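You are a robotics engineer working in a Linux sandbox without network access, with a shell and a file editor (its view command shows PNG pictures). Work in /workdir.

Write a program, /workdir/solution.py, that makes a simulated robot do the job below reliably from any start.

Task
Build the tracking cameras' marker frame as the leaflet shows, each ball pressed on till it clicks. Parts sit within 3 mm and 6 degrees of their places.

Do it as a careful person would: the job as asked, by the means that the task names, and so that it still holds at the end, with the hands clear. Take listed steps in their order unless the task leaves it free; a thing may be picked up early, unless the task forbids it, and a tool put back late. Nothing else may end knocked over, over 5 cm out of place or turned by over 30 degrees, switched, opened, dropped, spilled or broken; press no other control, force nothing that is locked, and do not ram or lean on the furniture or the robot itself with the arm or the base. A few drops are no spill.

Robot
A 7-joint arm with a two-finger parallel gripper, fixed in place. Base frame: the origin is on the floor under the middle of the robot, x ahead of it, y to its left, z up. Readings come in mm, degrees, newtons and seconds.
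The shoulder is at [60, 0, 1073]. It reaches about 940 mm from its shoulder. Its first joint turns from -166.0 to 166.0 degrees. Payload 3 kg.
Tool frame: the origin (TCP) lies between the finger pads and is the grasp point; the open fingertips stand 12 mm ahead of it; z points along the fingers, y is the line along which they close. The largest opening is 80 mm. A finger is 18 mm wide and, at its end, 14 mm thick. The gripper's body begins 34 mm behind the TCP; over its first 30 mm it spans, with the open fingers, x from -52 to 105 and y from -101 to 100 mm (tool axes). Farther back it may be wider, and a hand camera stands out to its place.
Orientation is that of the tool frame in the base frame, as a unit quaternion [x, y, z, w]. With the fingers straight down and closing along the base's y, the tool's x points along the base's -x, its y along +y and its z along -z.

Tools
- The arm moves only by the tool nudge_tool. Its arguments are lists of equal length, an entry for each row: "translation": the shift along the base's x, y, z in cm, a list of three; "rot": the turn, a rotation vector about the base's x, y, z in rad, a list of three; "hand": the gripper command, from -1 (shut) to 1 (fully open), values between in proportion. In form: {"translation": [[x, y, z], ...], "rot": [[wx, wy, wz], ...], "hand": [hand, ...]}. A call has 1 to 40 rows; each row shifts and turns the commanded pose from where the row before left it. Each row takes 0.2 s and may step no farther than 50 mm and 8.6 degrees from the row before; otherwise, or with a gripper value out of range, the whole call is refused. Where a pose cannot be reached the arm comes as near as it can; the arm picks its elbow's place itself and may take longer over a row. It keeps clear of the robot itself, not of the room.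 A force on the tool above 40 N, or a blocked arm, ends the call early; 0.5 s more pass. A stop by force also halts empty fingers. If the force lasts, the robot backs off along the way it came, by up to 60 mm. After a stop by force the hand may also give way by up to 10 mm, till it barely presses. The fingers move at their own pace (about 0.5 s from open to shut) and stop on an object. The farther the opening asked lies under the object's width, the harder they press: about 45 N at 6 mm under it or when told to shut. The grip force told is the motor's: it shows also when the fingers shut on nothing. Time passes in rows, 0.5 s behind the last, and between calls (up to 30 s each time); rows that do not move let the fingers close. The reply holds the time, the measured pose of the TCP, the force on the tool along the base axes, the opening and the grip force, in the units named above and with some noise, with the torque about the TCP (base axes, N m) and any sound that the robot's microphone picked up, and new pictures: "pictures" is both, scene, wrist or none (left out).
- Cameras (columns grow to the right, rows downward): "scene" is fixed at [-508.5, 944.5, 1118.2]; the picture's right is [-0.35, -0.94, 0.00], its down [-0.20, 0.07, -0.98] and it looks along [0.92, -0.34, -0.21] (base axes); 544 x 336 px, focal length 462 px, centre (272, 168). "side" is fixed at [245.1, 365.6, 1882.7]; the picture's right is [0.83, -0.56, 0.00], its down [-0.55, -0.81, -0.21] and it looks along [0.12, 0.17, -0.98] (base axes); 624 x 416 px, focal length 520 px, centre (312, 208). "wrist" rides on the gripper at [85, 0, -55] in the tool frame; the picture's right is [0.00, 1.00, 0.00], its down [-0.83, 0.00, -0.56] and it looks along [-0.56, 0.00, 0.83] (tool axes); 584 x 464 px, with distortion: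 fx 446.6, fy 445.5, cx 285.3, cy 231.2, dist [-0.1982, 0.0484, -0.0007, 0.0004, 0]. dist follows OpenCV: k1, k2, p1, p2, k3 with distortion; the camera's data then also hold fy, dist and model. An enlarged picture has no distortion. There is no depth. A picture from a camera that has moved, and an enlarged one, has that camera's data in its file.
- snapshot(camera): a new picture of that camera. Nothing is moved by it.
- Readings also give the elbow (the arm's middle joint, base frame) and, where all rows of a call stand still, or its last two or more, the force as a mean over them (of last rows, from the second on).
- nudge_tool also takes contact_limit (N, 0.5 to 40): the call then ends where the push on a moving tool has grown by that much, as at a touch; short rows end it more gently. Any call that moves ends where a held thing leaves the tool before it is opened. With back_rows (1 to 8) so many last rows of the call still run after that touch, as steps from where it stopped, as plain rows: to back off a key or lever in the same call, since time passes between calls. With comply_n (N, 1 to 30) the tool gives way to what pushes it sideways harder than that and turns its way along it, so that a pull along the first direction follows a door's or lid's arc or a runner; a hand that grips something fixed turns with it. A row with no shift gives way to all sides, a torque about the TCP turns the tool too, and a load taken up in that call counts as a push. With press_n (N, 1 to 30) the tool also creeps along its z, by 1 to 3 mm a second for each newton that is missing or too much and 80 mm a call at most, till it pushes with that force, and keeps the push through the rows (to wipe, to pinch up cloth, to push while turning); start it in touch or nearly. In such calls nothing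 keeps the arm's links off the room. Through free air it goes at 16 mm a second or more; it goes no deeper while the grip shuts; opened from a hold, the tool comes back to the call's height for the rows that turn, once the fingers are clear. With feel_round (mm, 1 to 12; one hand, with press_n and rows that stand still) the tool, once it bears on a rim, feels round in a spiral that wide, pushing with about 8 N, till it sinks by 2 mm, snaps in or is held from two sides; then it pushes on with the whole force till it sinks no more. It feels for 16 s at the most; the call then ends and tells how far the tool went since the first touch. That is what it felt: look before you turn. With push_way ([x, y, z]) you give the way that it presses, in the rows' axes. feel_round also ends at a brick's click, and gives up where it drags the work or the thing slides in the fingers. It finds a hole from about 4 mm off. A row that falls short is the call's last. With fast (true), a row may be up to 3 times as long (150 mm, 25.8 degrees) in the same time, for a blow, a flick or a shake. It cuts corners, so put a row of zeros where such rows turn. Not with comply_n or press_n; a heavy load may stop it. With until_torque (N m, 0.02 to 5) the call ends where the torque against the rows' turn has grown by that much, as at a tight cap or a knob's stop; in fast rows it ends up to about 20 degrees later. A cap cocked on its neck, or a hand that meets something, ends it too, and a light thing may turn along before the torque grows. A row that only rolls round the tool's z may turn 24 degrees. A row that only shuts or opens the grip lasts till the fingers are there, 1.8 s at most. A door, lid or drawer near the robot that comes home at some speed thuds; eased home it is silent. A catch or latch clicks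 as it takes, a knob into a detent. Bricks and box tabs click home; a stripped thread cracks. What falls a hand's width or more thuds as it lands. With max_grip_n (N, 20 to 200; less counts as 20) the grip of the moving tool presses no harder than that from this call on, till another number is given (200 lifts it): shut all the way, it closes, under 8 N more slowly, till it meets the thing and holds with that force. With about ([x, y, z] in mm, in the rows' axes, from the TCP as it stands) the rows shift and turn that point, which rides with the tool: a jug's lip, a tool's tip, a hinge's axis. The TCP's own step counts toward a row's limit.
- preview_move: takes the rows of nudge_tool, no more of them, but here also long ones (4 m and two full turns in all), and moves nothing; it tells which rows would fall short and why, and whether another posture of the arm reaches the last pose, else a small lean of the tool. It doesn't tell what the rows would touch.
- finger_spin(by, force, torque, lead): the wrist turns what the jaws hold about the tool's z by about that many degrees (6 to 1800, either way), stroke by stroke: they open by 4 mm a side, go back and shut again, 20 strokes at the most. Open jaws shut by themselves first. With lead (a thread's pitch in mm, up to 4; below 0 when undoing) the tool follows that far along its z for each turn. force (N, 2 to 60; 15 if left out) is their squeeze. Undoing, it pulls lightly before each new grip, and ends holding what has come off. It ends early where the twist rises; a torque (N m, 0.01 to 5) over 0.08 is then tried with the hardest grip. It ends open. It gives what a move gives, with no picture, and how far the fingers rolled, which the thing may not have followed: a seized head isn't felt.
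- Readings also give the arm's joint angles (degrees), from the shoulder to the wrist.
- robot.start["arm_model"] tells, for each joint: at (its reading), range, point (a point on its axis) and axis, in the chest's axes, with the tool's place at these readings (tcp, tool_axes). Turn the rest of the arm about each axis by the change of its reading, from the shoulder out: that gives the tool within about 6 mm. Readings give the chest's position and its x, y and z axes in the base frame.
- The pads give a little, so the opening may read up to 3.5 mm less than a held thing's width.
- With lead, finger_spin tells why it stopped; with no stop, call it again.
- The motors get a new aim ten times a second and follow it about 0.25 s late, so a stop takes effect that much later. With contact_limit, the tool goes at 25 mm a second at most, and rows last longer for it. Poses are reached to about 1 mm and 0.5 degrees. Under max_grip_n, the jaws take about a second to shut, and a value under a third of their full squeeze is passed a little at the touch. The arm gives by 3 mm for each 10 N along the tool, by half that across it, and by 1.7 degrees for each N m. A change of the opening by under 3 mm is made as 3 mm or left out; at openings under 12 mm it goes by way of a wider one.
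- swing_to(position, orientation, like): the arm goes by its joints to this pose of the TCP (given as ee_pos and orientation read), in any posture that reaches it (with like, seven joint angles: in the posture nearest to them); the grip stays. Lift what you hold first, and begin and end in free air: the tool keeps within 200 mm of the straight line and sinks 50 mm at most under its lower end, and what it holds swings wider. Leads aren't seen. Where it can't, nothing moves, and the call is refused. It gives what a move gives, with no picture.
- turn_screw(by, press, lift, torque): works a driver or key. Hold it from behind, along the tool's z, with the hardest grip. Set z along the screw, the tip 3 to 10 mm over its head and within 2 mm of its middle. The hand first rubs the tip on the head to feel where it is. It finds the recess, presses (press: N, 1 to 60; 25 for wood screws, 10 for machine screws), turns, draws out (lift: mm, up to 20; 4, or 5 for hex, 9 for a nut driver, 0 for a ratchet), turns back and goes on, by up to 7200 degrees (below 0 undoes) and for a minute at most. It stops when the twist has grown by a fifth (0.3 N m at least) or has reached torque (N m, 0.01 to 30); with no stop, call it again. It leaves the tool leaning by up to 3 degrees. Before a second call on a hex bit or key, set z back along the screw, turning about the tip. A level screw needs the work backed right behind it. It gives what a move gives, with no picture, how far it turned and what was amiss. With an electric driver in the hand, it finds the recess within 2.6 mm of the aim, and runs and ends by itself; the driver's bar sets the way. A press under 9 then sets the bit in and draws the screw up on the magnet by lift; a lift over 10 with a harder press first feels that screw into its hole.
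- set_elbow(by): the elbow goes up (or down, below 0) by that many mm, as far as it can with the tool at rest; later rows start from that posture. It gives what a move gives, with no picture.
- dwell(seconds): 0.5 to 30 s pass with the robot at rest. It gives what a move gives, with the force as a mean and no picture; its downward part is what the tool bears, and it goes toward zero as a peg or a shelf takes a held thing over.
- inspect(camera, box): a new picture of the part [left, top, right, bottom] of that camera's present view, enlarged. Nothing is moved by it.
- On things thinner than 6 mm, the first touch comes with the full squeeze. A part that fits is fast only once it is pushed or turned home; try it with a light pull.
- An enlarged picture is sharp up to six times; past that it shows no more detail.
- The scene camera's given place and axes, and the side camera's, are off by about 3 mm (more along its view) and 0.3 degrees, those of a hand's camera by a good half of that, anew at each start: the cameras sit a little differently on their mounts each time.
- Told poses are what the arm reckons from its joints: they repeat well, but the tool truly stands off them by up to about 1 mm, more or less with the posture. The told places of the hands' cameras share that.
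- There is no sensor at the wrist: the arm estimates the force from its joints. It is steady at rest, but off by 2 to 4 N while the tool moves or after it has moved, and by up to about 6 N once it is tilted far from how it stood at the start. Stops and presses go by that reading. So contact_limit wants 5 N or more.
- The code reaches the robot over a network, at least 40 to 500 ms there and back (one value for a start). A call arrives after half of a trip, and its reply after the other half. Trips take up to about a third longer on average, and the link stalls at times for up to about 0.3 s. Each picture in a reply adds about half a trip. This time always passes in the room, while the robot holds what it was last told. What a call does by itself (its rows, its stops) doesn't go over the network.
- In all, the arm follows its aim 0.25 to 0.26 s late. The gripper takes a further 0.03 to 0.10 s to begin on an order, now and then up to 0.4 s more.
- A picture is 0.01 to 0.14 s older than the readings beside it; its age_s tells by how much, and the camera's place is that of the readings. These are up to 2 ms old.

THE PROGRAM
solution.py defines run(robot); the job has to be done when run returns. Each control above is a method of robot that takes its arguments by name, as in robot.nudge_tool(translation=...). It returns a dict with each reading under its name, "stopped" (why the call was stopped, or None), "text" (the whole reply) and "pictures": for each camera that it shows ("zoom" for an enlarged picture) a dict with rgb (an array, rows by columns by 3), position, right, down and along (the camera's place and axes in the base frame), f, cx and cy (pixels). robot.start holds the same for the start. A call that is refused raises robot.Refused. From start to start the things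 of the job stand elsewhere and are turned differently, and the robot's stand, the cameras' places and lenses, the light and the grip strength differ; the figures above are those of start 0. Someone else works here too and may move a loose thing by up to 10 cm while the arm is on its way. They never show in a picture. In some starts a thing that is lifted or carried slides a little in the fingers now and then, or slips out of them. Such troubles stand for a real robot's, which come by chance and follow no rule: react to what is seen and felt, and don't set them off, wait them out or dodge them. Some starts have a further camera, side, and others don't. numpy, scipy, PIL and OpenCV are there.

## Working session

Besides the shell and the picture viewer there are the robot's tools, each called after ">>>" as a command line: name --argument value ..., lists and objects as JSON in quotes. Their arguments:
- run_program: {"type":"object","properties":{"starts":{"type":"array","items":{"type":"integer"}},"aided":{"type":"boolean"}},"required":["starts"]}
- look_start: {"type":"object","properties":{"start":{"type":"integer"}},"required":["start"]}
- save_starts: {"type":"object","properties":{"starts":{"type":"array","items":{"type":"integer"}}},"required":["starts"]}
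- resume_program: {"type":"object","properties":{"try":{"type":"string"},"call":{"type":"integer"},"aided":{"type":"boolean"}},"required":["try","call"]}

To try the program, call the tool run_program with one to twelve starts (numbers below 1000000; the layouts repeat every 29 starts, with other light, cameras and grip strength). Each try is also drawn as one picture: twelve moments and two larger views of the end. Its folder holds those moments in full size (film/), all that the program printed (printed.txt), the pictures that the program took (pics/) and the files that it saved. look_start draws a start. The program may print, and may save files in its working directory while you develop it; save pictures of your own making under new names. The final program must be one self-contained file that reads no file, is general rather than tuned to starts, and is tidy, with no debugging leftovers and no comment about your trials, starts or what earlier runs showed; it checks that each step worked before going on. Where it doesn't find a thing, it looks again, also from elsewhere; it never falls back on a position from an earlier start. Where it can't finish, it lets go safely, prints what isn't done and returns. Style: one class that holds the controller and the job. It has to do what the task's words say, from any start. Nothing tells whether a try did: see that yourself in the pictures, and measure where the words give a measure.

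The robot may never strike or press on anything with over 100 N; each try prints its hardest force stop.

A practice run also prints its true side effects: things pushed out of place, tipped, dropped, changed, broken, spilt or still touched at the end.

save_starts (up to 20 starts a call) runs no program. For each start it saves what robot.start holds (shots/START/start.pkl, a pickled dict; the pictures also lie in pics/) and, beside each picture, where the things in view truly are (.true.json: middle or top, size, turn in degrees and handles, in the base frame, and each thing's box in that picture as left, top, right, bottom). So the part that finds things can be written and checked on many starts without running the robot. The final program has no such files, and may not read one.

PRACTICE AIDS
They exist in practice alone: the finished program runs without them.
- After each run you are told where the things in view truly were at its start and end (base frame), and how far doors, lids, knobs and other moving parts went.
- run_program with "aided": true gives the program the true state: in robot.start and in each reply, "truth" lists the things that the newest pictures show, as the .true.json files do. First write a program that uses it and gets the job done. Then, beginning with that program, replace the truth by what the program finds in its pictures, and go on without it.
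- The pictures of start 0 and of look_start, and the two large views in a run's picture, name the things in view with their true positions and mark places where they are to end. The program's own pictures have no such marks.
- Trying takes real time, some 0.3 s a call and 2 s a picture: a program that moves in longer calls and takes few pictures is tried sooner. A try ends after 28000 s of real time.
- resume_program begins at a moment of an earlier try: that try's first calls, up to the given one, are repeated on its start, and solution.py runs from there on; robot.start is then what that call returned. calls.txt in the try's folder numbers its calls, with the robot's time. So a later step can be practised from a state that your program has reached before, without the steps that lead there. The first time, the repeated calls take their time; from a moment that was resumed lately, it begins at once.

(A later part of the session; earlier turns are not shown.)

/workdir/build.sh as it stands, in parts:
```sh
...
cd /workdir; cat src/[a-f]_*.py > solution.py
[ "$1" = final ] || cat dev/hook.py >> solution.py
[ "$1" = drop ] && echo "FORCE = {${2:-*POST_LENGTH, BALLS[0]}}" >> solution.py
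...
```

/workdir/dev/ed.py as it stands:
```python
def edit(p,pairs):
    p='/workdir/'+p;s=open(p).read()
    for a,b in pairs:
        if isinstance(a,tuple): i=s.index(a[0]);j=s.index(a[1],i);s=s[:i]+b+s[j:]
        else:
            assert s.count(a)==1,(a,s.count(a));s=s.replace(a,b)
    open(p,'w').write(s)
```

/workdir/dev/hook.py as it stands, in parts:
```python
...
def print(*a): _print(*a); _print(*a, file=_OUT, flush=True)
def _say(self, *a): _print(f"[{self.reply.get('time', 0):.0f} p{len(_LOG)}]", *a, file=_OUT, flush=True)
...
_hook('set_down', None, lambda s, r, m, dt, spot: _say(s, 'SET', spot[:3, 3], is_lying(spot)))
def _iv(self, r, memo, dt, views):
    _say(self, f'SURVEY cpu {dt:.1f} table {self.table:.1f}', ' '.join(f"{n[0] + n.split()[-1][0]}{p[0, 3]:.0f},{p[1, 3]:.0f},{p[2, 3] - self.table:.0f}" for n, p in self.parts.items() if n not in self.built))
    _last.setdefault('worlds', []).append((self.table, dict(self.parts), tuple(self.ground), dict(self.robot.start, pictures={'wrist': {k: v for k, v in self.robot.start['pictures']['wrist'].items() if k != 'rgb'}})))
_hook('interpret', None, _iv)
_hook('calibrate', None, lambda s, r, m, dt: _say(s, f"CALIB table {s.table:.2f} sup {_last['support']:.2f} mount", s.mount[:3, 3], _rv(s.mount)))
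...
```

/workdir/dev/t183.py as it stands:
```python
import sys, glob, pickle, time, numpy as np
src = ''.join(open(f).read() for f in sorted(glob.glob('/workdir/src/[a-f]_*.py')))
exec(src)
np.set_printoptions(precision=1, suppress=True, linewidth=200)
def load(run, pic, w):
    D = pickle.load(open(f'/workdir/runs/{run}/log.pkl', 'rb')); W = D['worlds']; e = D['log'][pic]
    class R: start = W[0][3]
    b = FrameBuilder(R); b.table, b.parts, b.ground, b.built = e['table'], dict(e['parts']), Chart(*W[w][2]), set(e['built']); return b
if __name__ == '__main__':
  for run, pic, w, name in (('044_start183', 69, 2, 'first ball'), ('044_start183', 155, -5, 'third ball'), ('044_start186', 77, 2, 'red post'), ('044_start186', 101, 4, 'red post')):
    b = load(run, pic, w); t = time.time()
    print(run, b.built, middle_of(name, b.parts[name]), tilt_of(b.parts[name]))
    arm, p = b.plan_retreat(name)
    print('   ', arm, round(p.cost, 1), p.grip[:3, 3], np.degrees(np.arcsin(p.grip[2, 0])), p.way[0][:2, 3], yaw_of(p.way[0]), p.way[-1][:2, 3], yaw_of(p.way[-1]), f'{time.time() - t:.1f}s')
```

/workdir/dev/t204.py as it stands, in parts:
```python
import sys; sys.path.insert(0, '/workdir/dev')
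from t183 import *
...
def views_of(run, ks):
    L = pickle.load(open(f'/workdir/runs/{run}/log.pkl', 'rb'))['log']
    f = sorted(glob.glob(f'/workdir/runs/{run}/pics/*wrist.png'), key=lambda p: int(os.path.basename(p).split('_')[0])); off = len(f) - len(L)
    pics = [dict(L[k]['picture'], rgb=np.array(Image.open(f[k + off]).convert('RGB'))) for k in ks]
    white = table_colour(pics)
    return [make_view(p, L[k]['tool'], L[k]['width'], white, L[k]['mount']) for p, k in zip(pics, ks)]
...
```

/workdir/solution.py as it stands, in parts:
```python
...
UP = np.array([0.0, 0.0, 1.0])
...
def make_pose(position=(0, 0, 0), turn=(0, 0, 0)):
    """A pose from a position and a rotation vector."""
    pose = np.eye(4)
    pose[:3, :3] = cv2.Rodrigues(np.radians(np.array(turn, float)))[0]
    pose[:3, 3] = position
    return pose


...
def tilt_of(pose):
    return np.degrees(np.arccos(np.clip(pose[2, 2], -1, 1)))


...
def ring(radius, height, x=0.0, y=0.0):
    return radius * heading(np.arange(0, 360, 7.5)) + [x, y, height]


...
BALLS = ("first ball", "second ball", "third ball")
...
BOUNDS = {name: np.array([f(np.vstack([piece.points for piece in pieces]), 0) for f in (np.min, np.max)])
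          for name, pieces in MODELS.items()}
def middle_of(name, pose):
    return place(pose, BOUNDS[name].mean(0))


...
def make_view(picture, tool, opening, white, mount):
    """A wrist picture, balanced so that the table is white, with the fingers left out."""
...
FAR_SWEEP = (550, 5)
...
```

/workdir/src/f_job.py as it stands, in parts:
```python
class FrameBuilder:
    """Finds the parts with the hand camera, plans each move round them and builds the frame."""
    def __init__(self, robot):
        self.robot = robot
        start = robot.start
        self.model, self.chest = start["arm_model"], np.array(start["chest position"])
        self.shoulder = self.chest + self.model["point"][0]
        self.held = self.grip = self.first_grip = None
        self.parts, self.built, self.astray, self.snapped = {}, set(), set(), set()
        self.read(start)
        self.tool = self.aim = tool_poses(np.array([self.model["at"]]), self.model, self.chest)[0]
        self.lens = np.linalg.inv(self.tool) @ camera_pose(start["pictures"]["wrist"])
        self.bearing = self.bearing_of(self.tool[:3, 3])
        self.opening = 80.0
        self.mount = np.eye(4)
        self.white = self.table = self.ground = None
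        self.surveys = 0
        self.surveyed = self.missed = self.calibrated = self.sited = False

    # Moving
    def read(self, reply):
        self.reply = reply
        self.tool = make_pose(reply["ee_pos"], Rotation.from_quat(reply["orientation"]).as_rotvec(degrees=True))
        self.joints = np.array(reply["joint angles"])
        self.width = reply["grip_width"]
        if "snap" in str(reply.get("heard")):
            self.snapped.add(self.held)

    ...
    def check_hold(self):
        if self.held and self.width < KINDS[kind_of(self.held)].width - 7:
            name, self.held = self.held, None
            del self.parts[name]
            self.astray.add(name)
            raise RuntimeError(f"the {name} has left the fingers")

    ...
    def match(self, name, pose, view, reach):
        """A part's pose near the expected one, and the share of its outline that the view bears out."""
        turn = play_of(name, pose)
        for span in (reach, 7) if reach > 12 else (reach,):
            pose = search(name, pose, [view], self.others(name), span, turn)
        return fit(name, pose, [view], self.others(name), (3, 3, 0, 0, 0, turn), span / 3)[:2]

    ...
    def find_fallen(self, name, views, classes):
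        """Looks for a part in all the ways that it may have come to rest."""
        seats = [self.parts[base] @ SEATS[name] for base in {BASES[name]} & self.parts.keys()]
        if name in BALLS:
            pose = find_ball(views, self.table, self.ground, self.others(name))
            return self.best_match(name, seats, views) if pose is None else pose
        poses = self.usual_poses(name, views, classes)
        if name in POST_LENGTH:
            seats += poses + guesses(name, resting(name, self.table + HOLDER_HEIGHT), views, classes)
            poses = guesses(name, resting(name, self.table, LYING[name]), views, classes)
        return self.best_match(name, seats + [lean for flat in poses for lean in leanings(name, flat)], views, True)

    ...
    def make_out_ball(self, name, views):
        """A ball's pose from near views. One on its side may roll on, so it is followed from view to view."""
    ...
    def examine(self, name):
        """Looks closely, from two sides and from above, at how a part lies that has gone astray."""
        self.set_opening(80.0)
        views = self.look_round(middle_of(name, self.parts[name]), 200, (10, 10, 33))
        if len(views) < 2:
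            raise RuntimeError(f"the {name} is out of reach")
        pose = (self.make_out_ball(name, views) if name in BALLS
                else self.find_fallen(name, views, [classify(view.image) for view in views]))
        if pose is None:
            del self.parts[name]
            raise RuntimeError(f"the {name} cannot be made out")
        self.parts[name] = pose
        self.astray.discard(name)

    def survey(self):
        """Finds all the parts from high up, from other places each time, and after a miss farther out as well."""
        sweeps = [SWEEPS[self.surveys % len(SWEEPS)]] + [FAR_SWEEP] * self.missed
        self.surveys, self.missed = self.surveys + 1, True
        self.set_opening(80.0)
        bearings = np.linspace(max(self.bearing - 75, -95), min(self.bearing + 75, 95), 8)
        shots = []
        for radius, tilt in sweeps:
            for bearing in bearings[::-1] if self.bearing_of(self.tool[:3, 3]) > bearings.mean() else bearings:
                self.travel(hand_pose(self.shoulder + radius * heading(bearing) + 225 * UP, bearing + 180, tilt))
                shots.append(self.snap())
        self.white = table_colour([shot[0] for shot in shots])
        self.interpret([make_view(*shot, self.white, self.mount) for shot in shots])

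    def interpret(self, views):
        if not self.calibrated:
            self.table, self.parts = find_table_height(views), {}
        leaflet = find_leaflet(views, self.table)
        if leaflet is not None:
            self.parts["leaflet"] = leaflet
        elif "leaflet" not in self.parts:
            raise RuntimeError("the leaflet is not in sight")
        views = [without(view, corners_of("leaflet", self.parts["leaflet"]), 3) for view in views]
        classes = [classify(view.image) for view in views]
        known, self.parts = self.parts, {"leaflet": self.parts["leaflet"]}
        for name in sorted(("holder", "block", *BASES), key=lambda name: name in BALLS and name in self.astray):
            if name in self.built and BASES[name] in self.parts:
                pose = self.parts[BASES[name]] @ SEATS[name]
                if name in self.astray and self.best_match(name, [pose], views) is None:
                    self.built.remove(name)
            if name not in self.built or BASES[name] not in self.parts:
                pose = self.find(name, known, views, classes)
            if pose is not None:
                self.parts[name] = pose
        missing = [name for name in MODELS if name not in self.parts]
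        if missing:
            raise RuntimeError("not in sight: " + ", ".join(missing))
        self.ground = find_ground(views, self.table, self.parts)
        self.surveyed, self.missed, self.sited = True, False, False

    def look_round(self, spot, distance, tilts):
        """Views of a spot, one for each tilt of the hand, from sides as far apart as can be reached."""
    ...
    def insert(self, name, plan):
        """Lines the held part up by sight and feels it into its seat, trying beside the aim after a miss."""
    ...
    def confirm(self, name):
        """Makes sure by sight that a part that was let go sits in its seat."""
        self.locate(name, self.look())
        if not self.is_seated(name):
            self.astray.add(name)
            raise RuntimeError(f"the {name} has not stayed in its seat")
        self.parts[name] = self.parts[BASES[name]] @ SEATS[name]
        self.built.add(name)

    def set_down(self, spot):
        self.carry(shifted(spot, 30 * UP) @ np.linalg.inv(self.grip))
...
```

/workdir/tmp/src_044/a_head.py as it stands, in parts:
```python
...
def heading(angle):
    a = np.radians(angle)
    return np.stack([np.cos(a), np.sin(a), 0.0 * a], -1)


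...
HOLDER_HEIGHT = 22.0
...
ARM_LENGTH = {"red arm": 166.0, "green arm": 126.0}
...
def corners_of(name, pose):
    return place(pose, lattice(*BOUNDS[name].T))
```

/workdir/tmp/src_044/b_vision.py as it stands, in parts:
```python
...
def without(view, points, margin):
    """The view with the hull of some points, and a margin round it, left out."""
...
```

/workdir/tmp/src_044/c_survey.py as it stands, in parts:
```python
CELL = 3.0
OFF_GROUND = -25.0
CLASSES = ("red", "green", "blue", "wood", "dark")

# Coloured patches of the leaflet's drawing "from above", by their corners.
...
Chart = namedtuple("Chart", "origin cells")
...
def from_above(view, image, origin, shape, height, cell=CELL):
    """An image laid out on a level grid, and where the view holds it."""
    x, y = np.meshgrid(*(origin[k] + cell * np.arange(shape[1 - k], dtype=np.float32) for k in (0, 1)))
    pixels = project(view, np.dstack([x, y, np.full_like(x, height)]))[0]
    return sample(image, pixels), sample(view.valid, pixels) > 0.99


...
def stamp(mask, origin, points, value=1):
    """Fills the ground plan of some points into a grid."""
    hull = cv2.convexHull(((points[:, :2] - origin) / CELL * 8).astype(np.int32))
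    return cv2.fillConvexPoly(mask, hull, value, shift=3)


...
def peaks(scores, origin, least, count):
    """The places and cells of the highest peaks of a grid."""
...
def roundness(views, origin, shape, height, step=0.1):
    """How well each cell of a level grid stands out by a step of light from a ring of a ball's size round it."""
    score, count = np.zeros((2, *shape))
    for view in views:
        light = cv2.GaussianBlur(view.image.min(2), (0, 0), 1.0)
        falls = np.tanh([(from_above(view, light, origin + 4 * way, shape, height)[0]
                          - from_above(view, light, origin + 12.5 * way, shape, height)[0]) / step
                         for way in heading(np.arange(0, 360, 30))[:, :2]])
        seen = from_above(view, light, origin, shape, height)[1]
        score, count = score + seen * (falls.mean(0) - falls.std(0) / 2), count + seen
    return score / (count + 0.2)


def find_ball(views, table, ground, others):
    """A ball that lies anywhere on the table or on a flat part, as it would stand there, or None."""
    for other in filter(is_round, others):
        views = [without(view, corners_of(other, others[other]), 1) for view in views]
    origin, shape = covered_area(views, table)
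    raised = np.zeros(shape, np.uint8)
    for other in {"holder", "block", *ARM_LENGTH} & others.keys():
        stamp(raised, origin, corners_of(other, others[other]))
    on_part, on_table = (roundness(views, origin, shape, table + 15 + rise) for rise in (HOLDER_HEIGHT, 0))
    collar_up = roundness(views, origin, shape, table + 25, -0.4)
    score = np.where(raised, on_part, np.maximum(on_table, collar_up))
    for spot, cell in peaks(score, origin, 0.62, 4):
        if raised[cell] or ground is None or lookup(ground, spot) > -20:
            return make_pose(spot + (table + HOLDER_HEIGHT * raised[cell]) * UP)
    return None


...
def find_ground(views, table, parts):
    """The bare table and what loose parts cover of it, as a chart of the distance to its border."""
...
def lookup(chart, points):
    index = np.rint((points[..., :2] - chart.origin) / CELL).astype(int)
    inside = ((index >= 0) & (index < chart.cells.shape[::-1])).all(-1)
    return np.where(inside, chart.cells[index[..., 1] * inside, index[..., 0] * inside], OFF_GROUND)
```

View /workdir/tmp/v.png

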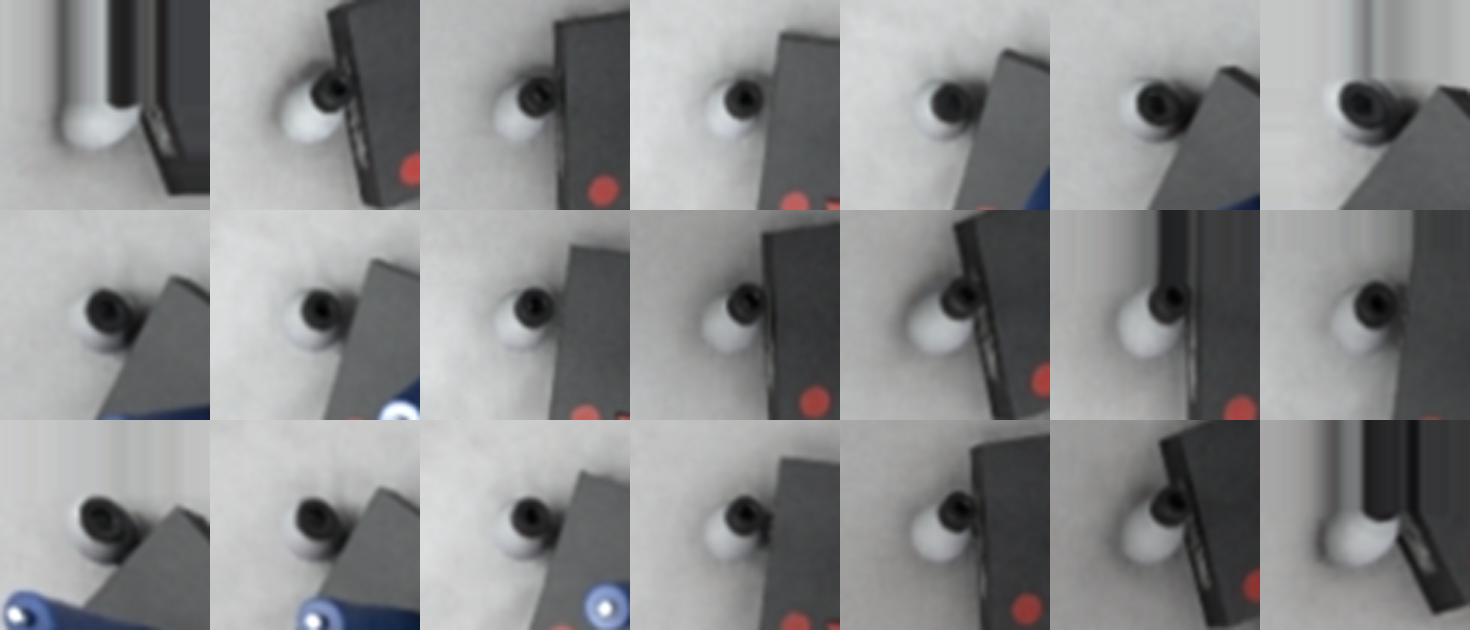

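```bash
cd /workdir; cat > dev/tfb_make.py <<'E'
"""collect surveys made while a ball was fallen (with its place) and some with none"""
import glob, re, pickle, numpy as np
cases = []
for f in sorted(glob.glob('/workdir/runs/0[234]*/trace.txt')):
    run = f.split('/')[-2]; T = open(f).read().split('\n')
    try: L = pickle.load(open(f.replace('trace.txt', 'log.pkl'), 'rb'))
    except Exception: continue
    w = -1
    for i, l in enumerate(T):
        m = re.match(r'\[\d+ p(\d+)\] SURVEY', l)
        if not m: continue
        w += 1
        e = re.match(r'\[\d+ p\d+\] EXAM (\w+ ball) \[\s*([-\d.]+)\s+([-\d.]+)\s+([-\d.]+)\s*\] yaw \S+ tilt (\d+)', T[i + 1])
        if e and float(e[4]) < 825: cases.append((run, int(m[1]) - 8, int(m[1]), w, e[1], [float(e[k]) for k in (2, 3, 4)], int(e[5])))
        elif w == 1 and run[:3] in ('044', '047', '048'): cases.append((run, int(m[1]) - 8, int(m[1]), w, None, None, None))
cases += [('048_start204', a, b, 1, 'first ball', [456, 304, 789], 150) for a, b in ((57, 65), (65, 81), (81, 97), (97, 113))]
pickle.dump(cases, open('/workdir/tmp/fb_cases.pkl', 'wb')); print(len(cases), sum(c[4] is not None for c in cases))
for c in cases:
    if c[4]: print(c)
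E
python dev/tfb_make.py
```

```text
85 49
('021_start20', 107, 115, 4, 'third ball', [444.72, 425.89, 790.97], 0)
('022_start12', 57, 65, 2, 'first ball', [658.9, 411.21, 811.91], 0)
('022_start12', 109, 117, 6, 'second ball', [592.62, 207.24, 786.66], 79)
('022_start12', 132, 140, 7, 'third ball', [474.12, 737.37, 786.66], 79)
('022_start12', 144, 152, 8, 'third ball', [-52.99, 848.86, 790.24], 0)
('022_start12', 167, 175, 10, 'third ball', [-52.43, 849.19, 790.25], 0)
('022_start12', 179, 187, 11, 'third ball', [-52.96, 849.06, 790.24], 0)
('022_start12', 191, 199, 12, 'third ball', [-52.6, 848.86, 790.25], 0)
('022_start26', 73, 81, 3, 'first ball', [728.98, 349.43, 811.7], 0)
('022_start26', 92, 100, 4, 'second ball', [605.54, 639.12, 790.02], 0)
('022_start26', 108, 116, 5, 'second ball', [609.04, 629.86, 790.01], 0)
('022_start26', 131, 139, 7, 'second ball', [608.83, 629.76, 790.02], 0)
('022_start26', 143, 151, 8, 'second ball', [601.37, 625.6, 786.42], 79)
('022_start26', 158, 166, 9, 'second ball', [590.25, 484.03, 788.68], 0)
('022_start26', 173, 181, 10, 'second ball', [610.15, 347.03, 790.01], 0)
('022_start26', 185, 193, 11, 'second ball', [610.2, 346.57, 790.01], 0)
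('022_start26', 198, 206, 12, 'second ball', [608.84, 347.76, 790.0], 0)
('022_start26', 211, 219, 13, 'second ball', [608.87, 347.86, 790.0], 0)
('023_start28', 77, 85, 4, 'first ball', [406.86, 261.73, 786.72], 79)
('023_start28', 91, 99, 5, 'first ball', [587.63, 428.39, 790.35], 0)
('023_start28', 110, 118, 6, 'second ball', [560.06, 499.88, 786.74], 79)
('024_start44', 87, 95, 2, 'third ball', [318.05, 492.06, 790.24], 150)
('025_start44', 0, 8, 0, 'third ball', [317.66, 491.15, 790.28], 150)
('026_start47', 71, 79, 3, 'first ball', [304.69, 425.96, 787.17], 79)
('028_start71', 70, 78, 2, 'second ball', [245.75, 578.22, 790.53], 0)
('028_start81', 69, 77, 2, 'third ball', [590.85, 349.01, 786.26], 79)
('028_start81', 93, 101, 4, 'third ball', [543.82, 363.38, 786.26], 79)
('028_start81', 106, 114, 5, 'third ball', [580.36, 246.44, 786.26], 79)
('030_start100', 100, 108, 5, 'second ball', [267.16, 543.4, 789.33], 0)
('030_start108', 84, 92, 3, 'third ball', [656.6, 267.95, 812.59], 0)
('033_start127', 57, 65, 2, 'first ball', [505.14, 342.14, 786.56], 79)
('033_start93', 132, 140, 7, 'third ball', [682.62, -101.38, 790.93], 0)
('033_start93', 148, 156, 8, 'third ball', [881.17, -21.18, 790.93], 0)
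('035_start127', 0, 8, 0, 'second ball', [266.73, 633.01, 790.14], 180)
('040_start168', 70, 78, 3, 'first ball', [599.6, 262.33, 787.42], 79)
('040_start168', 83, 91, 4, 'first ball', [608.38, 301.41, 791.0], 0)
('040_start168', 123, 131, 5, 'third ball', [648.48, 234.83, 791.0], 0)
('042_start168', 0, 8, 0, 'first ball', [599.52, 262.3, 787.42], 79)
('042_start168', 15, 23, 1, 'first ball', [636.86, 247.83, 787.42], 79)
('042_start168', 39, 47, 2, 'second ball', [307.96, 603.95, 791.0], 0)
('044_start182', 76, 84, 3, 'second ball', [525.48, 466.35, 786.56], 79)
('044_start183', 57, 65, 2, 'first ball', [545.66, 461.49, 787.27], 79)
('044_start183', 143, 151, 9, 'third ball', [549.0, 458.6, 790.86], 0)
('045_start183', 66, 74, 6, 'first ball', [545.47, 460.94, 787.27], 79)
('045_start183', 79, 87, 7, 'first ball', [543.8, 458.8, 787.27], 79)
('048_start204', 57, 65, 1, 'first ball', [456, 304, 789], 150)
('048_start204', 65, 81, 1, 'first ball', [456, 304, 789], 150)
('048_start204', 81, 97, 1, 'first ball', [456, 304, 789], 150)
('048_start204', 97, 113, 1, 'first ball', [456, 304, 789], 150)
```

```bash
cd /workdir; python - <<'E'
import sys
sys.path.insert(0,'dev'); from ed import edit
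edit('src/c_survey.py',[('''        falls = np.tanh([(from_above(view, light, origin + 4 * way, shape, height)[0]
                          - from_above(view, light, origin + 12.5 * way, shape, height)[0]) / step
                         for way in heading(np.arange(0, 360, 30))[:, :2]])
        seen = from_above(view, light, origin, shape, height)[1]
        score, count = score + seen * (falls.mean(0) - falls.std(0) / 2), count + seen
    return score / (count + 0.2)
''','''        rings = np.array([[from_above(view, light, origin + radius * way, shape, height) for radius in (4, 12.5)]
                          for way in heading(np.arange(0, 360, 30))[:, :2]])
        falls, shown = np.tanh((rings[:, 0, 0] - rings[:, 1, 0]) / step), rings[:, :, 1].min(1)
        shares = shown / np.maximum(shown.sum(0), 1)
        mean = (shares * falls).sum(0)
        seen = shown.sum(0) > 6
        score, count = score + seen * (mean - np.sqrt((shares * (falls - mean) ** 2).sum(0)) / 2), count + seen
    return score / (count + 0.2)
'''),
('''    raised = np.zeros(shape, np.uint8)
    for other in {"holder", "block", *ARM_LENGTH} & others.keys():
        stamp(raised, origin, corners_of(other, others[other]))
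    on_part, on_table = (roundness(views, origin, shape, table + 15 + rise) for rise in (HOLDER_HEIGHT, 0))
    collar_up = roundness(views, origin, shape, table + 25, -0.4)
''','''    on_part, on_table = (roundness(views, origin, shape, table + 15 + rise) for rise in (HOLDER_HEIGHT, 0))
    raised = np.zeros(shape, np.uint8)
    for other in {"holder", "block", *ARM_LENGTH} & others.keys():
        stamp(raised, origin, corners_of(other, others[other]))
        views = [without(view, corners_of(other, others[other]), 1) for view in views]
    collar_up = roundness(views, origin, shape, table + 25, -0.4)
''')])
E
cat > dev/tfb.py <<'E'
import sys; sys.path.insert(0, '/workdir/dev')
import t183; from t204 import *
G = t183.__dict__
old = {}; exec(''.join(open(f).read() for f in sorted(glob.glob('/workdir/tmp/src_044/[a-f]_*.py'))), old)
for run, a, z, w, name, spot, tilt in pickle.load(open('/workdir/tmp/fb_cases.pkl', 'rb'))[::-1][int(sys.argv[1])::2]:
    D = pickle.load(open(f'/workdir/runs/{run}/log.pkl', 'rb')); table, parts, ground = D['worlds'][w][:3]; ground = Chart(*ground)
    if run == '048_start204': parts = D['log'][56]['parts']
    others = {n: p for n, p in parts.items() if n != name}
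    V = [without(v, corners_of('leaflet', parts['leaflet']), 3) for v in views_of(run, range(a, z))]
    line = f'{run} {a} {tilt}'
    for M in (old, G):
        got = []; real = M.setdefault('_peaks', M['peaks'])
        def spy(scores, origin, least, count):
            keep = scores.copy()
            for s, c in real(scores, origin, -9, 12):
                if lookup(ground, s) > -20: got.append((round(float(keep[c]), 2), s))
            return []
        M['peaks'] = spy; t = time.time(); M['find_ball'](V, table, ground, others)
        hit = [s for s, p in got if name and np.linalg.norm((p - spot)[:2]) < 16]; false = [(s, p[:2].round()) for s, p in got if not name or np.linalg.norm((p - spot)[:2]) >= 16]
        line += f' | true {hit[:1]} false {false[:1]} {time.time() - t:.0f}s'
    print(line.replace('array', ''), flush=True)
E
(timeout 570 python dev/tfb.py 0 > tmp/b0.txt 2>&1 & timeout 570 python dev/tfb.py 1 > tmp/b1.txt 2>&1; wait); sort tmp/b0.txt tmp/b1.txt | cut -c1-200
```

```text
045_start183 66 79 | true [0.87] false [(0.58, ([-16., 806.]))] 18s | true [0.87] false [(0.58, ([-16., 806.]))] 18s
047_start191 14 None | true [] false [(0.61, ([-52., 774.]))] 13s | true [] false [(0.61, ([-52., 774.]))] 12s
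047_start193 14 None | true [] false [(0.48, ([720., 590.]))] 23s | true [] false [(0.51, ([1089.,  320.]))] 21s
047_start194 14 None | true [] false [(0.61, ([-122.,  844.]))] 18s | true [] false [(0.61, ([-122.,  844.]))] 19s
047_start195 14 None | true [] false [(0.51, ([847., 590.]))] 17s | true [] false [(0.51, ([847., 590.]))] 19s
047_start196 14 None | true [] false [(0.62, ([-89., 807.]))] 20s | true [] false [(0.62, ([-89., 807.]))] 19s
047_start197 14 None | true [] false [(0.53, ([691., 606.]))] 13s | true [] false [(0.53, ([691., 606.]))] 14s
047_start198 14 None | true [] false [(0.5, ([559., 669.]))] 20s | true [] false [(0.54, ([580., 840.]))] 22s
047_start199 14 None | true [] false [(0.56, ([722., 642.]))] 16s | true [] false [(0.56, ([722., 642.]))] 17s
047_start200 14 None | true [] false [(0.61, ([767.,  20.]))] 18s | true [] false [(0.61, ([767.,  20.]))] 19s
047_start201 14 None | true [] false [(0.53, ([1011.,  320.]))] 11s | true [] false [(0.55, ([1056.,  362.]))] 12s
047_start238 14 None | true [] false [(0.58, ([1019.,  102.]))] 12s | true [] false [(0.59, ([863., 732.]))] 15s
048_start202 14 None | true [] false [(0.51, ([852., 671.]))] 14s | true [] false [(0.5, ([849., 680.]))] 15s
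048_start203 14 None | true [] false [(0.6, ([-87., 879.]))] 12s | true [] false [(0.57, ([-87., 879.]))] 12s
048_start204 14 None | true [] false [(0.56, ([-53., 705.]))] 14s | true [] false [(0.56, ([-53., 705.]))] 14s
048_start204 57 150 | true [] false [(0.58, ([-54., 701.]))] 17s | true [0.71] false [(0.58, ([-54., 701.]))] 17s
048_start204 65 150 | true [0.56] false [(0.58, ([-54., 701.]))] 41s | true [0.73] false [(0.58, ([-54., 701.]))] 40s
048_start204 81 150 | true [0.51] false [(0.58, ([-55., 702.]))] 47s | true [0.71] false [(0.58, ([-55., 702.]))] 47s
048_start204 97 150 | true [0.51] false [(0.59, ([-54., 702.]))] 45s | true [0.75] false [(0.59, ([-54., 702.]))] 48s
048_start205 14 None | true [] false [(0.5, ([594., 637.]))] 15s | true [] false [(0.52, ([891., 745.]))] 20s
048_start206 14 None | true [] false [(0.59, ([-54., 845.]))] 14s | true [] false [(0.59, ([-54., 845.]))] 15s
048_start207 14 None | true [] false [(0.5, ([612., 700.]))] 13s | true [] false [(0.56, ([1053.,  496.]))] 14s
048_start208 14 None | true [] false [(0.51, ([641., 601.]))] 16s | true [] false [(0.56, ([1079.,  382.]))] 17s
048_start210 14 None | true [] false [(0.53, ([618., 750.]))] 14s | true [] false [(0.55, ([1059.,  435.]))] 16s
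048_start211 14 None | true [] false [(0.61, ([-122.,  843.]))] 17s | true [] false [(0.61, ([-122.,  843.]))] 18s
048_start212 14 None | true [] false [(0.6, ([-17., 805.]))] 19s | true [] false [(0.6, ([-17., 805.]))] 19s
048_start213 14 None | true [] false [(0.73, ([841., -64.]))] 20s | true [] false [(0.71, ([841., -64.]))] 20s
048_start214 14 None | true [] false [(0.6, ([-123.,  842.]))] 17s | true [] false [(0.6, ([-123.,  842.]))] 17s
```

```bash
cd /workdir; python - <<'E'
import sys
sys.path.insert(0,'dev'); from ed import edit
edit('src/c_survey.py',[('''def find_ball(views, table, ground, others):
    """A ball that lies anywhere on the table or on a flat part, as it would stand there, or None."""
''','''def find_ball(views, table, ground, others, least, ruled_out):
    """A ball that lies anywhere on the table or on a flat part, as it would stand there, or None.

    A spot has to look at least so round, and rounder for each time that a close look has ruled it out.
    """
'''),
('''    for spot, cell in peaks(score, origin, 0.62, 4):
''','''    for spot in ruled_out:
        score -= 0.12 * stamp(np.zeros(shape, np.uint8), origin, spot + ring(18, 0))
    for spot, cell in peaks(score, origin, least, 30):
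''')])
edit('src/f_job.py',[('''            pose = find_ball(views, self.table, self.ground, self.others(name))
''','''            least = max(0.62 - 0.08 * self.misses, 0.45)
            pose = find_ball(views, self.table, self.ground, self.others(name), least, self.ruled_out)
'''),
('''            del self.parts[name]
            raise RuntimeError(f"the {name} cannot be made out")
''','''            self.ruled_out.append(middle_of(name, self.parts.pop(name)))
            raise RuntimeError(f"the {name} cannot be made out")
'''),
('''[FAR_SWEEP] * self.missed
        self.surveys, self.missed = self.surveys + 1, True
''','''[FAR_SWEEP] * (self.misses > 0)
        self.surveys += 1
'''),
('''        self.interpret([make_view(*shot, self.white, self.mount) for shot in shots])

    def interpret(self, views):
''','''        missing = self.interpret([make_view(*shot, self.white, self.mount) for shot in shots])
        if missing:
            self.misses += 1
            raise RuntimeError("not in sight: " + ", ".join(missing))
        self.surveyed, self.sited = True, False

    def interpret(self, views):
        """Finds the things and the free table in the views; tells which things are missing."""
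'''),
('''            raise RuntimeError("the leaflet is not in sight")
''','''            return ["leaflet"]
'''),
('''        if missing:
            raise RuntimeError("not in sight: " + ", ".join(missing))
        self.ground = find_ground(views, self.table, self.parts)
        self.surveyed, self.missed, self.sited = True, False, False
''','''        if not missing:
            self.ground = find_ground(views, self.table, self.parts)
        return missing
'''),
('''        self.surveys = 0
        self.surveyed = self.missed = self.calibrated = self.sited = False
''','''        self.surveys, self.misses, self.ruled_out = 0, 0, []
        self.surveyed = self.calibrated = self.sited = False
'''),
('''        self.built.add(name)
''','''        self.built.add(name)
        self.misses = 0
''')])
edit('dev/hook.py',[('''def _iv(self, r, memo, dt, views):
''','''def _iv(self, r, memo, dt, views):
    _last['views'] = views
    if r: return _say(self, 'MISSING', r, f'cpu {dt:.1f}')
''')])
E
./build.sh; cat >> solution.py <<'E'
def _probe(self):
    views = [without(v, corners_of("leaflet", self.parts["leaflet"]), 3) for v in _last['views']]
    name = BALLS[0]; others = dict(self.parts); others['fourth ball'] = others[name]; BOUNDS['fourth ball'] = BOUNDS[name]; keep = self.parts[name]
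    got = []; real = peaks
    def spy(scores, origin, least, count):
        k = scores.copy(); got.extend((float(k[c]), s) for s, c in real(scores, origin, 0.4, 30) if lookup(self.ground, s) > -20); return []
    globals()['peaks'] = spy; find_ball(views, self.table, self.ground, others, 0, [])
    for score, spot in got[:7]:
        self.parts[name] = make_pose(spot + self.table * UP)
        V = self.look_round(middle_of(name, self.parts[name]), 200, (10, 10, 33))
        if len(V) < 2: print(round(score, 2), spot, 'out of reach'); continue
        rec = []; s0 = sorted
        globals()['sorted'] = lambda *a, **k: (rec.append(s0(*a, **k)), rec[-1])[1]
        p = self.make_out_ball(name, V); del globals()['sorted']
        print(round(score, 2), spot, 'ACCEPTED' if p is not None else 'rejected', [(round(float(s), 2), int(np.linalg.norm((middle_of(name, q) - spot)[:2])), int(tilt_of(q))) for s, q in rec[-1][:3]])
    raise ValueError('done')
FrameBuilder.site_block = _probe
E
```

```text
2014 solution.py
```

>>> run_program --starts '[204,196,200,213,208]' --aided true

```text
start 204: the program ran to its end; ended at 181 s after 80 calls; force stops 0; side effects: none; picture: runs/049_start204/film.png
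truly, at the start (base frame, mm): corner block middle [473.0, 378.0, 784.0], turned 56.0 degrees; red arm middle [279.0, 519.0, 784.0], turned 147.0 degrees; green arm middle [485.0, 516.0, 784.0], turned -48.0 degrees; green post middle [689.0, 343.0, 823.0], turned -10.0 degrees; blue post middle [743.0, 334.0, 838.0], turned -10.0 degrees; red post middle [633.0, 116.0, 805.0], turned 73.0 degrees; marker ball middle [787.0, 265.0, 811.0], turned -10.0 degrees; marker ball middle [733.0, 275.0, 811.0], turned -10.0 degrees; marker ball middle [679.0, 284.0, 811.0], turned -10.0 degrees; leaflet middle [434.0, 824.0, 907.0], turned -60.0 degrees; charging plug middle [594.0, 577.0, 778.0], turned 141.0 degrees
truly, at the end (base frame, mm): corner block middle [473.0, 378.0, 784.0], turned 56.0 degrees; red arm middle [279.0, 519.0, 784.0], turned 147.0 degrees; green arm middle [485.0, 516.0, 784.0], turned -48.0 degrees; green post middle [689.0, 343.0, 823.0], turned -10.0 degrees; blue post middle [743.0, 334.0, 838.0], turned -10.0 degrees; red post middle [633.0, 116.0, 805.0], turned 73.0 degrees; marker ball middle [787.0, 265.0, 811.0], turned -10.0 degrees; marker ball middle [733.0, 275.0, 811.0], turned -10.0 degrees; marker ball middle [679.0, 284.0, 811.0], turned -10.0 degrees; marker holder middle [738.0, 304.0, 788.0], turned -10.0 degrees
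0.57 [-54.02 702.04   0.  ] rejected [(0.09, 7, 0), (-0.45, 3, 79), (-0.46, 3, 79)]
0.51 [911.98 621.04   0.  ] out of reach
0.49 [1112.98  273.04    0.  ] out of reach
0.49 [920.98 588.04   0.  ] out of reach
0.49 [926.98 561.04   0.  ] out of reach
0.48 [689.98 483.04   0.  ] rejected [(-0.1, 23, 79), (-0.13, 5, 79), (-0.53, 22, 115)]
0.48 [998.98 165.04   0.  ] out of reach
Traceback (most recent call last):
  File "solution.py", line 2006, in run
    try: FrameBuilder(robot).build()
         ~~~~~~~~~~~~~~~~~~~~~~~~~^^
  File "solution.py", line 1881, in build
    self.site_block()
    ~~~~~~~~~~~~~~~^^
  File "solution.py", line 2030, in _probe
    raise ValueError('done')
ValueError: done

cpu 67

start 196: the program ran to its end; ended at 224 s after 87 calls; force stops 0; side effects: none; picture: runs/049_start196/film.png
truly, at the start (base frame, mm): corner block middle [383.0, 493.0, 784.0], turned -177.0 degrees; red arm middle [211.0, 663.0, 784.0], turned -42.0 degrees; green arm middle [290.0, 762.0, 784.0], turned 134.0 degrees; green post middle [560.0, 405.0, 823.0], turned -67.0 degrees; blue post middle [581.0, 354.0, 838.0], turned -67.0 degrees; red post middle [638.0, 198.0, 805.0], turned 148.0 degrees; marker ball middle [548.0, 280.0, 811.0], turned -67.0 degrees; marker ball middle [526.0, 331.0, 811.0], turned -67.0 degrees; marker ball middle [505.0, 381.0, 811.0], turned -67.0 degrees; marker holder middle [554.0, 343.0, 788.0], turned -67.0 degrees
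truly, at the end (base frame, mm): corner block middle [383.0, 493.0, 784.0], turned -177.0 degrees; red arm middle [211.0, 663.0, 784.0], turned -42.0 degrees; green arm middle [290.0, 762.0, 784.0], turned 134.0 degrees; green post middle [560.0, 405.0, 823.0], turned -67.0 degrees; blue post middle [581.0, 354.0, 838.0], turned -67.0 degrees; red post middle [638.0, 198.0, 805.0], turned 148.0 degrees; marker ball middle [548.0, 280.0, 811.0], turned -67.0 degrees; marker ball middle [526.0, 331.0, 811.0], turned -67.0 degrees; marker ball middle [505.0, 381.0, 811.0], turned -67.0 degrees; marker holder middle [554.0, 343.0, 788.0], turned -67.0 degrees
0.62 [-88.84 806.67   0.  ] rejected [(0.29, 6, 0), (-0.29, 11, 115), (-0.29, 11, 115)]
0.54 [1084.16  392.67    0.  ] out of reach
0.5 [ 109.16 1007.67    0.  ] out of reach
0.48 [ 151.16 1052.67    0.  ] out of reach
0.48 [586.16 641.67   0.  ] rejected [(-0.12, 7, 79), (-0.27, 1, 79), (-0.3, 41, 79)]
0.48 [655.16 584.67   0.  ] rejected [(0.07, 11, 79), (0.06, 2, 79), (-0.28, 2, 115)]
0.48 [739.16  56.67   0.  ] rejected [(-0.12, 43, 0), (-0.91, 41, 79), (-0.95, 17, 79)]
Traceback (most recent call last):
  File "solution.py", line 2006, in run
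    try: FrameBuilder(robot).build()
         ~~~~~~~~~~~~~~~~~~~~~~~~~^^
  File "solution.py", line 1881, in build
    self.site_block()
    ~~~~~~~~~~~~~~~^^
  File "solution.py", line 2030, in _probe
    raise ValueError('done')
ValueError: done

cpu 91

start 200: the program ran to its end; ended at 163 s after 79 calls; force stops 0; side effects: none; picture: runs/049_start200/film.png
truly, at the start (base frame, mm): corner block middle [509.0, 589.0, 784.0], turned 11.0 degrees; red arm middle [292.0, 589.0, 784.0], turned -33.0 degrees; green arm middle [352.0, 754.0, 784.0], turned -27.0 degrees; green post middle [698.0, 425.0, 823.0], turned -20.0 degrees; blue post middle [749.0, 406.0, 838.0], turned -20.0 degrees; red post middle [536.0, 422.0, 805.0], turned 155.0 degrees; marker ball middle [781.0, 331.0, 811.0], turned -20.0 degrees; marker ball middle [729.0, 349.0, 811.0], turned -20.0 degrees; marker ball middle [677.0, 368.0, 811.0], turned -20.0 degrees
truly, at the end (base frame, mm): corner block middle [509.0, 589.0, 784.0], turned 11.0 degrees; red arm middle [292.0, 589.0, 784.0], turned -33.0 degrees; green arm middle [352.0, 754.0, 784.0], turned -27.0 degrees; green post middle [698.0, 425.0, 823.0], turned -20.0 degrees; blue post middle [749.0, 406.0, 838.0], turned -20.0 degrees; red post middle [536.0, 422.0, 805.0], turned 155.0 degrees; marker ball middle [781.0, 331.0, 811.0], turned -20.0 degrees; marker ball middle [729.0, 349.0, 811.0], turned -20.0 degrees; marker ball middle [677.0, 368.0, 811.0], turned -20.0 degrees; leaflet middle [469.0, 903.0, 907.0], turned -47.0 degrees
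0.6 [-15.69 808.67   0.  ] rejected [(0.17, 13, 0), (-0.41, 12, 115), (-0.41, 12, 115)]
0.52 [953.31 631.67   0.  ] out of reach
0.51 [1091.31  322.67    0.  ] out of reach
0.5 [710.31 601.67   0.  ] rejected [(-0.15, 4, 79), (-0.16, 5, 79), (-0.71, 10, 79)]
0.5 [1049.31  289.67    0.  ] out of reach
0.49 [1022.31  256.67    0.  ] out of reach
0.48 [ 83.31 913.67   0.  ] out of reach
Traceback (most recent call last):
  File "solution.py", line 2006, in run
    try: FrameBuilder(robot).build()
         ~~~~~~~~~~~~~~~~~~~~~~~~~^^
  File "solution.py", line 1881, in build
    self.site_block()
    ~~~~~~~~~~~~~~~^^
  File "solution.py", line 2030, in _probe
    raise ValueError('done')
ValueError: done

cpu 68

start 213: the program ran to its end; ended at 181 s after 99 calls; force stops 0; side effects: none; picture: runs/049_start213/film.png
truly, at the start (base frame, mm): corner block middle [567.0, 37.0, 784.0], turned 56.0 degrees; red arm middle [569.0, 461.0, 784.0], turned -163.0 degrees; green arm middle [595.0, 275.0, 784.0], turned 38.0 degrees; green post middle [590.0, -152.0, 823.0], turned -99.0 degrees; blue post middle [582.0, -207.0, 838.0], turned -99.0 degrees; red post middle [826.0, -70.0, 805.0], turned 169.0 degrees; marker ball middle [514.0, -252.0, 811.0], turned -99.0 degrees; marker ball middle [522.0, -198.0, 811.0], turned -99.0 degrees; marker ball middle [531.0, -143.0, 811.0], turned -99.0 degrees; marker holder middle [552.0, -202.0, 788.0], turned -99.0 degrees
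truly, at the end (base frame, mm): corner block middle [567.0, 37.0, 784.0], turned 56.0 degrees; red arm middle [569.0, 461.0, 784.0], turned -163.0 degrees; green arm middle [595.0, 275.0, 784.0], turned 38.0 degrees; green post middle [590.0, -152.0, 823.0], turned -99.0 degrees; blue post middle [582.0, -207.0, 838.0], turned -99.0 degrees; red post middle [826.0, -70.0, 805.0], turned 169.0 degrees; marker ball middle [514.0, -252.0, 811.0], turned -99.0 degrees; marker ball middle [522.0, -198.0, 811.0], turned -99.0 degrees; marker ball middle [531.0, -143.0, 811.0], turned -99.0 degrees
0.75 [838.43 -62.21   0.  ] rejected [(0.18, 7, 79), (0.17, 5, 79), (0.05, 12, 79)]
0.51 [1042.43 -446.21    0.  ] out of reach
0.5 [634.43 681.79   0.  ] out of reach
0.5 [1108.43  -17.21    0.  ] out of reach
0.48 [ 997.43 -446.21    0.  ] out of reach
0.48 [1081.43  -59.21    0.  ] out of reach
Setback: there is no free way for the hand.
Traceback (most recent call last):
  File "solution.py", line 2006, in run
    try: FrameBuilder(robot).build()
         ~~~~~~~~~~~~~~~~~~~~~~~~~^^
  File "solution.py", line 1881, in build
    self.site_block()
    ~~~~~~~~~~~~~~~^^
  File "solution.py", line 2030, in _probe
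    raise ValueError('done')
ValueError: done

cpu 84

start 208: the program ran to its end; ended at 127 s after 65 calls; force stops 0; side effects: none; picture: runs/049_start208/film.png
truly, at the start (base frame, mm): corner block middle [360.0, 535.0, 784.0], turned -178.0 degrees; red arm middle [174.0, 768.0, 784.0], turned -152.0 degrees; green arm middle [277.0, 646.0, 784.0], turned 72.0 degrees; green post middle [495.0, 415.0, 823.0], turned -42.0 degrees; blue post middle [535.0, 378.0, 838.0], turned -42.0 degrees; red post middle [671.0, 239.0, 805.0], turned -2.0 degrees; marker ball middle [536.0, 297.0, 811.0], turned -42.0 degrees; marker ball middle [495.0, 334.0, 811.0], turned -42.0 degrees; marker ball middle [454.0, 371.0, 811.0], turned -42.0 degrees; marker holder middle [515.0, 356.0, 788.0], turned -42.0 degrees; charging plug middle [559.0, 683.0, 778.0], turned 141.0 degrees
truly, at the end (base frame, mm): corner block middle [360.0, 535.0, 784.0], turned -178.0 degrees; red arm middle [174.0, 768.0, 784.0], turned -152.0 degrees; green arm middle [277.0, 646.0, 784.0], turned 72.0 degrees; green post middle [495.0, 415.0, 823.0], turned -42.0 degrees; blue post middle [535.0, 378.0, 838.0], turned -42.0 degrees; red post middle [671.0, 239.0, 805.0], turned -2.0 degrees; marker ball middle [536.0, 297.0, 811.0], turned -42.0 degrees; marker ball middle [495.0, 334.0, 811.0], turned -42.0 degrees; marker ball middle [454.0, 371.0, 811.0], turned -42.0 degrees; charging plug middle [559.0, 683.0, 778.0], turned 141.0 degrees; black charging lead middle [793.0, 710.0, 777.0]; marker holder middle [515.0, 356.0, 788.0], turned -42.0 degrees
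0.56 [1080.77  388.66    0.  ] out of reach
0.52 [ 162.77 1054.66    0.  ] out of reach
0.5 [897.77 718.66   0.  ] out of reach
0.5 [ 63.77 955.66   0.  ] out of reach
0.49 [ 18.77 910.66   0.  ] out of reach
0.49 [630.77 886.66   0.  ] out of reach
0.49 [669.77 571.66   0.  ] rejected [(-0.09, 15, 79), (-0.21, 29, 79), (-0.3, 1, 79)]
Traceback (most recent call last):
  File "solution.py", line 2006, in run
    try: FrameBuilder(robot).build()
         ~~~~~~~~~~~~~~~~~~~~~~~~~^^
  File "solution.py", line 1881, in build
    self.site_block()
    ~~~~~~~~~~~~~~~^^
  File "solution.py", line 2030, in _probe
    raise ValueError('done')
ValueError: done

cpu 53
```

```bash
cd /workdir; python - <<'E'
import sys
sys.path.insert(0,'dev'); from ed import edit
edit('src/c_survey.py',[('''def find_ball(views, table, ground, others, least, ruled_out):
    """A ball that lies anywhere on the table or on a flat part, as it would stand there, or None.

    A spot has to look at least so round, and rounder for each time that a close look has ruled it out.
    """
''','''def find_ball(views, table, ground, others, least, doubted):
    """A ball that lies within reach on the table or on a flat part, as it would stand there, or None.

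    A spot has to look at least so round, and rounder for each close look that has left it in doubt.
    """
'''),
('''    for spot in ruled_out:
''','''    for spot in doubted:
'''),
('''        if raised[cell] or ground is None or lookup(ground, spot) > -20:
''','''        if np.linalg.norm(spot) < REACH and (raised[cell] or ground is None or lookup(ground, spot) > -20):
'''),
('''OFF_GROUND = -25.0
''','''OFF_GROUND = -25.0
REACH = 920.0
''')])
edit('src/f_job.py',[('''least, self.ruled_out)''','''least, self.doubted)'''),
('''            self.ruled_out.append(middle_of(name, self.parts.pop(name)))
''','''            del self.parts[name]
'''),
('''        views = self.look_round(middle_of(name, self.parts[name]), 200, (10, 10, 33))
''','''        self.doubted.append(middle_of(name, self.parts[name]))
        views = self.look_round(self.doubted[-1], 200, (10, 10, 33))
'''),
('''        self.astray.discard(name)

    def survey''','''        self.astray.discard(name)
        self.doubted.pop()

    def survey'''),
('''self.surveys, self.misses, self.ruled_out = 0, 0, []''','''self.surveys, self.misses, self.doubted = 0, 0, []''')])
E
grep -n "snapshot" runs/048_start204/calls.txt | sed -n 57,59p; cd dev; python resume.py 048_start204 57 "first ball" 1
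```

```text
272:272 457.7 s snapshot
283:283 479.5 s snapshot
285:285 481.1 s snapshot
2017 solution.py
```

>>> resume_program --try "048_start204" --call 283

```text
start 204: the program ran to its end; ended at 1005 s after 299 calls; force stops 0; side effects: none; picture: runs/050_start204/film.png
truly, at the start (base frame, mm): corner block middle [473.0, 378.0, 784.0], turned 56.0 degrees; red arm middle [279.0, 519.0, 784.0], turned 147.0 degrees; green arm middle [485.0, 516.0, 784.0], turned -48.0 degrees; green post middle [689.0, 343.0, 823.0], turned -10.0 degrees; blue post middle [743.0, 334.0, 838.0], turned -10.0 degrees; red post middle [633.0, 116.0, 805.0], turned 73.0 degrees; marker ball middle [787.0, 265.0, 811.0], turned -10.0 degrees; marker ball middle [733.0, 275.0, 811.0], turned -10.0 degrees; marker ball middle [679.0, 284.0, 811.0], turned -10.0 degrees; leaflet middle [434.0, 824.0, 907.0], turned -60.0 degrees; charging plug middle [594.0, 577.0, 778.0], turned 141.0 degrees
truly, at the end (base frame, mm): corner block middle [436.0, 357.0, 784.0], turned 30.0 degrees; red arm middle [529.0, 412.0, 784.0], turned 30.0 degrees; green arm middle [393.0, 432.0, 784.0], turned 121.0 degrees; green post middle [368.0, 474.0, 821.0], turned -15.0 degrees; blue post middle [436.0, 357.0, 836.0], turned -14.0 degrees; red post middle [589.0, 447.0, 809.0], turned 73.0 degrees; marker ball middle [436.0, 357.0, 904.0], turned -77.0 degrees; marker ball middle [589.0, 447.0, 849.0], turned 0.0 degrees; marker ball middle [368.0, 474.0, 874.0], turned -21.0 degrees; charging plug middle [594.0, 577.0, 778.0], turned 141.0 degrees; marker holder middle [738.0, 304.0, 788.0], turned -10.0 degrees; leaflet middle [434.0, 824.0, 907.0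], turned -60.0 degrees
The frame is built.
cpu 127
```

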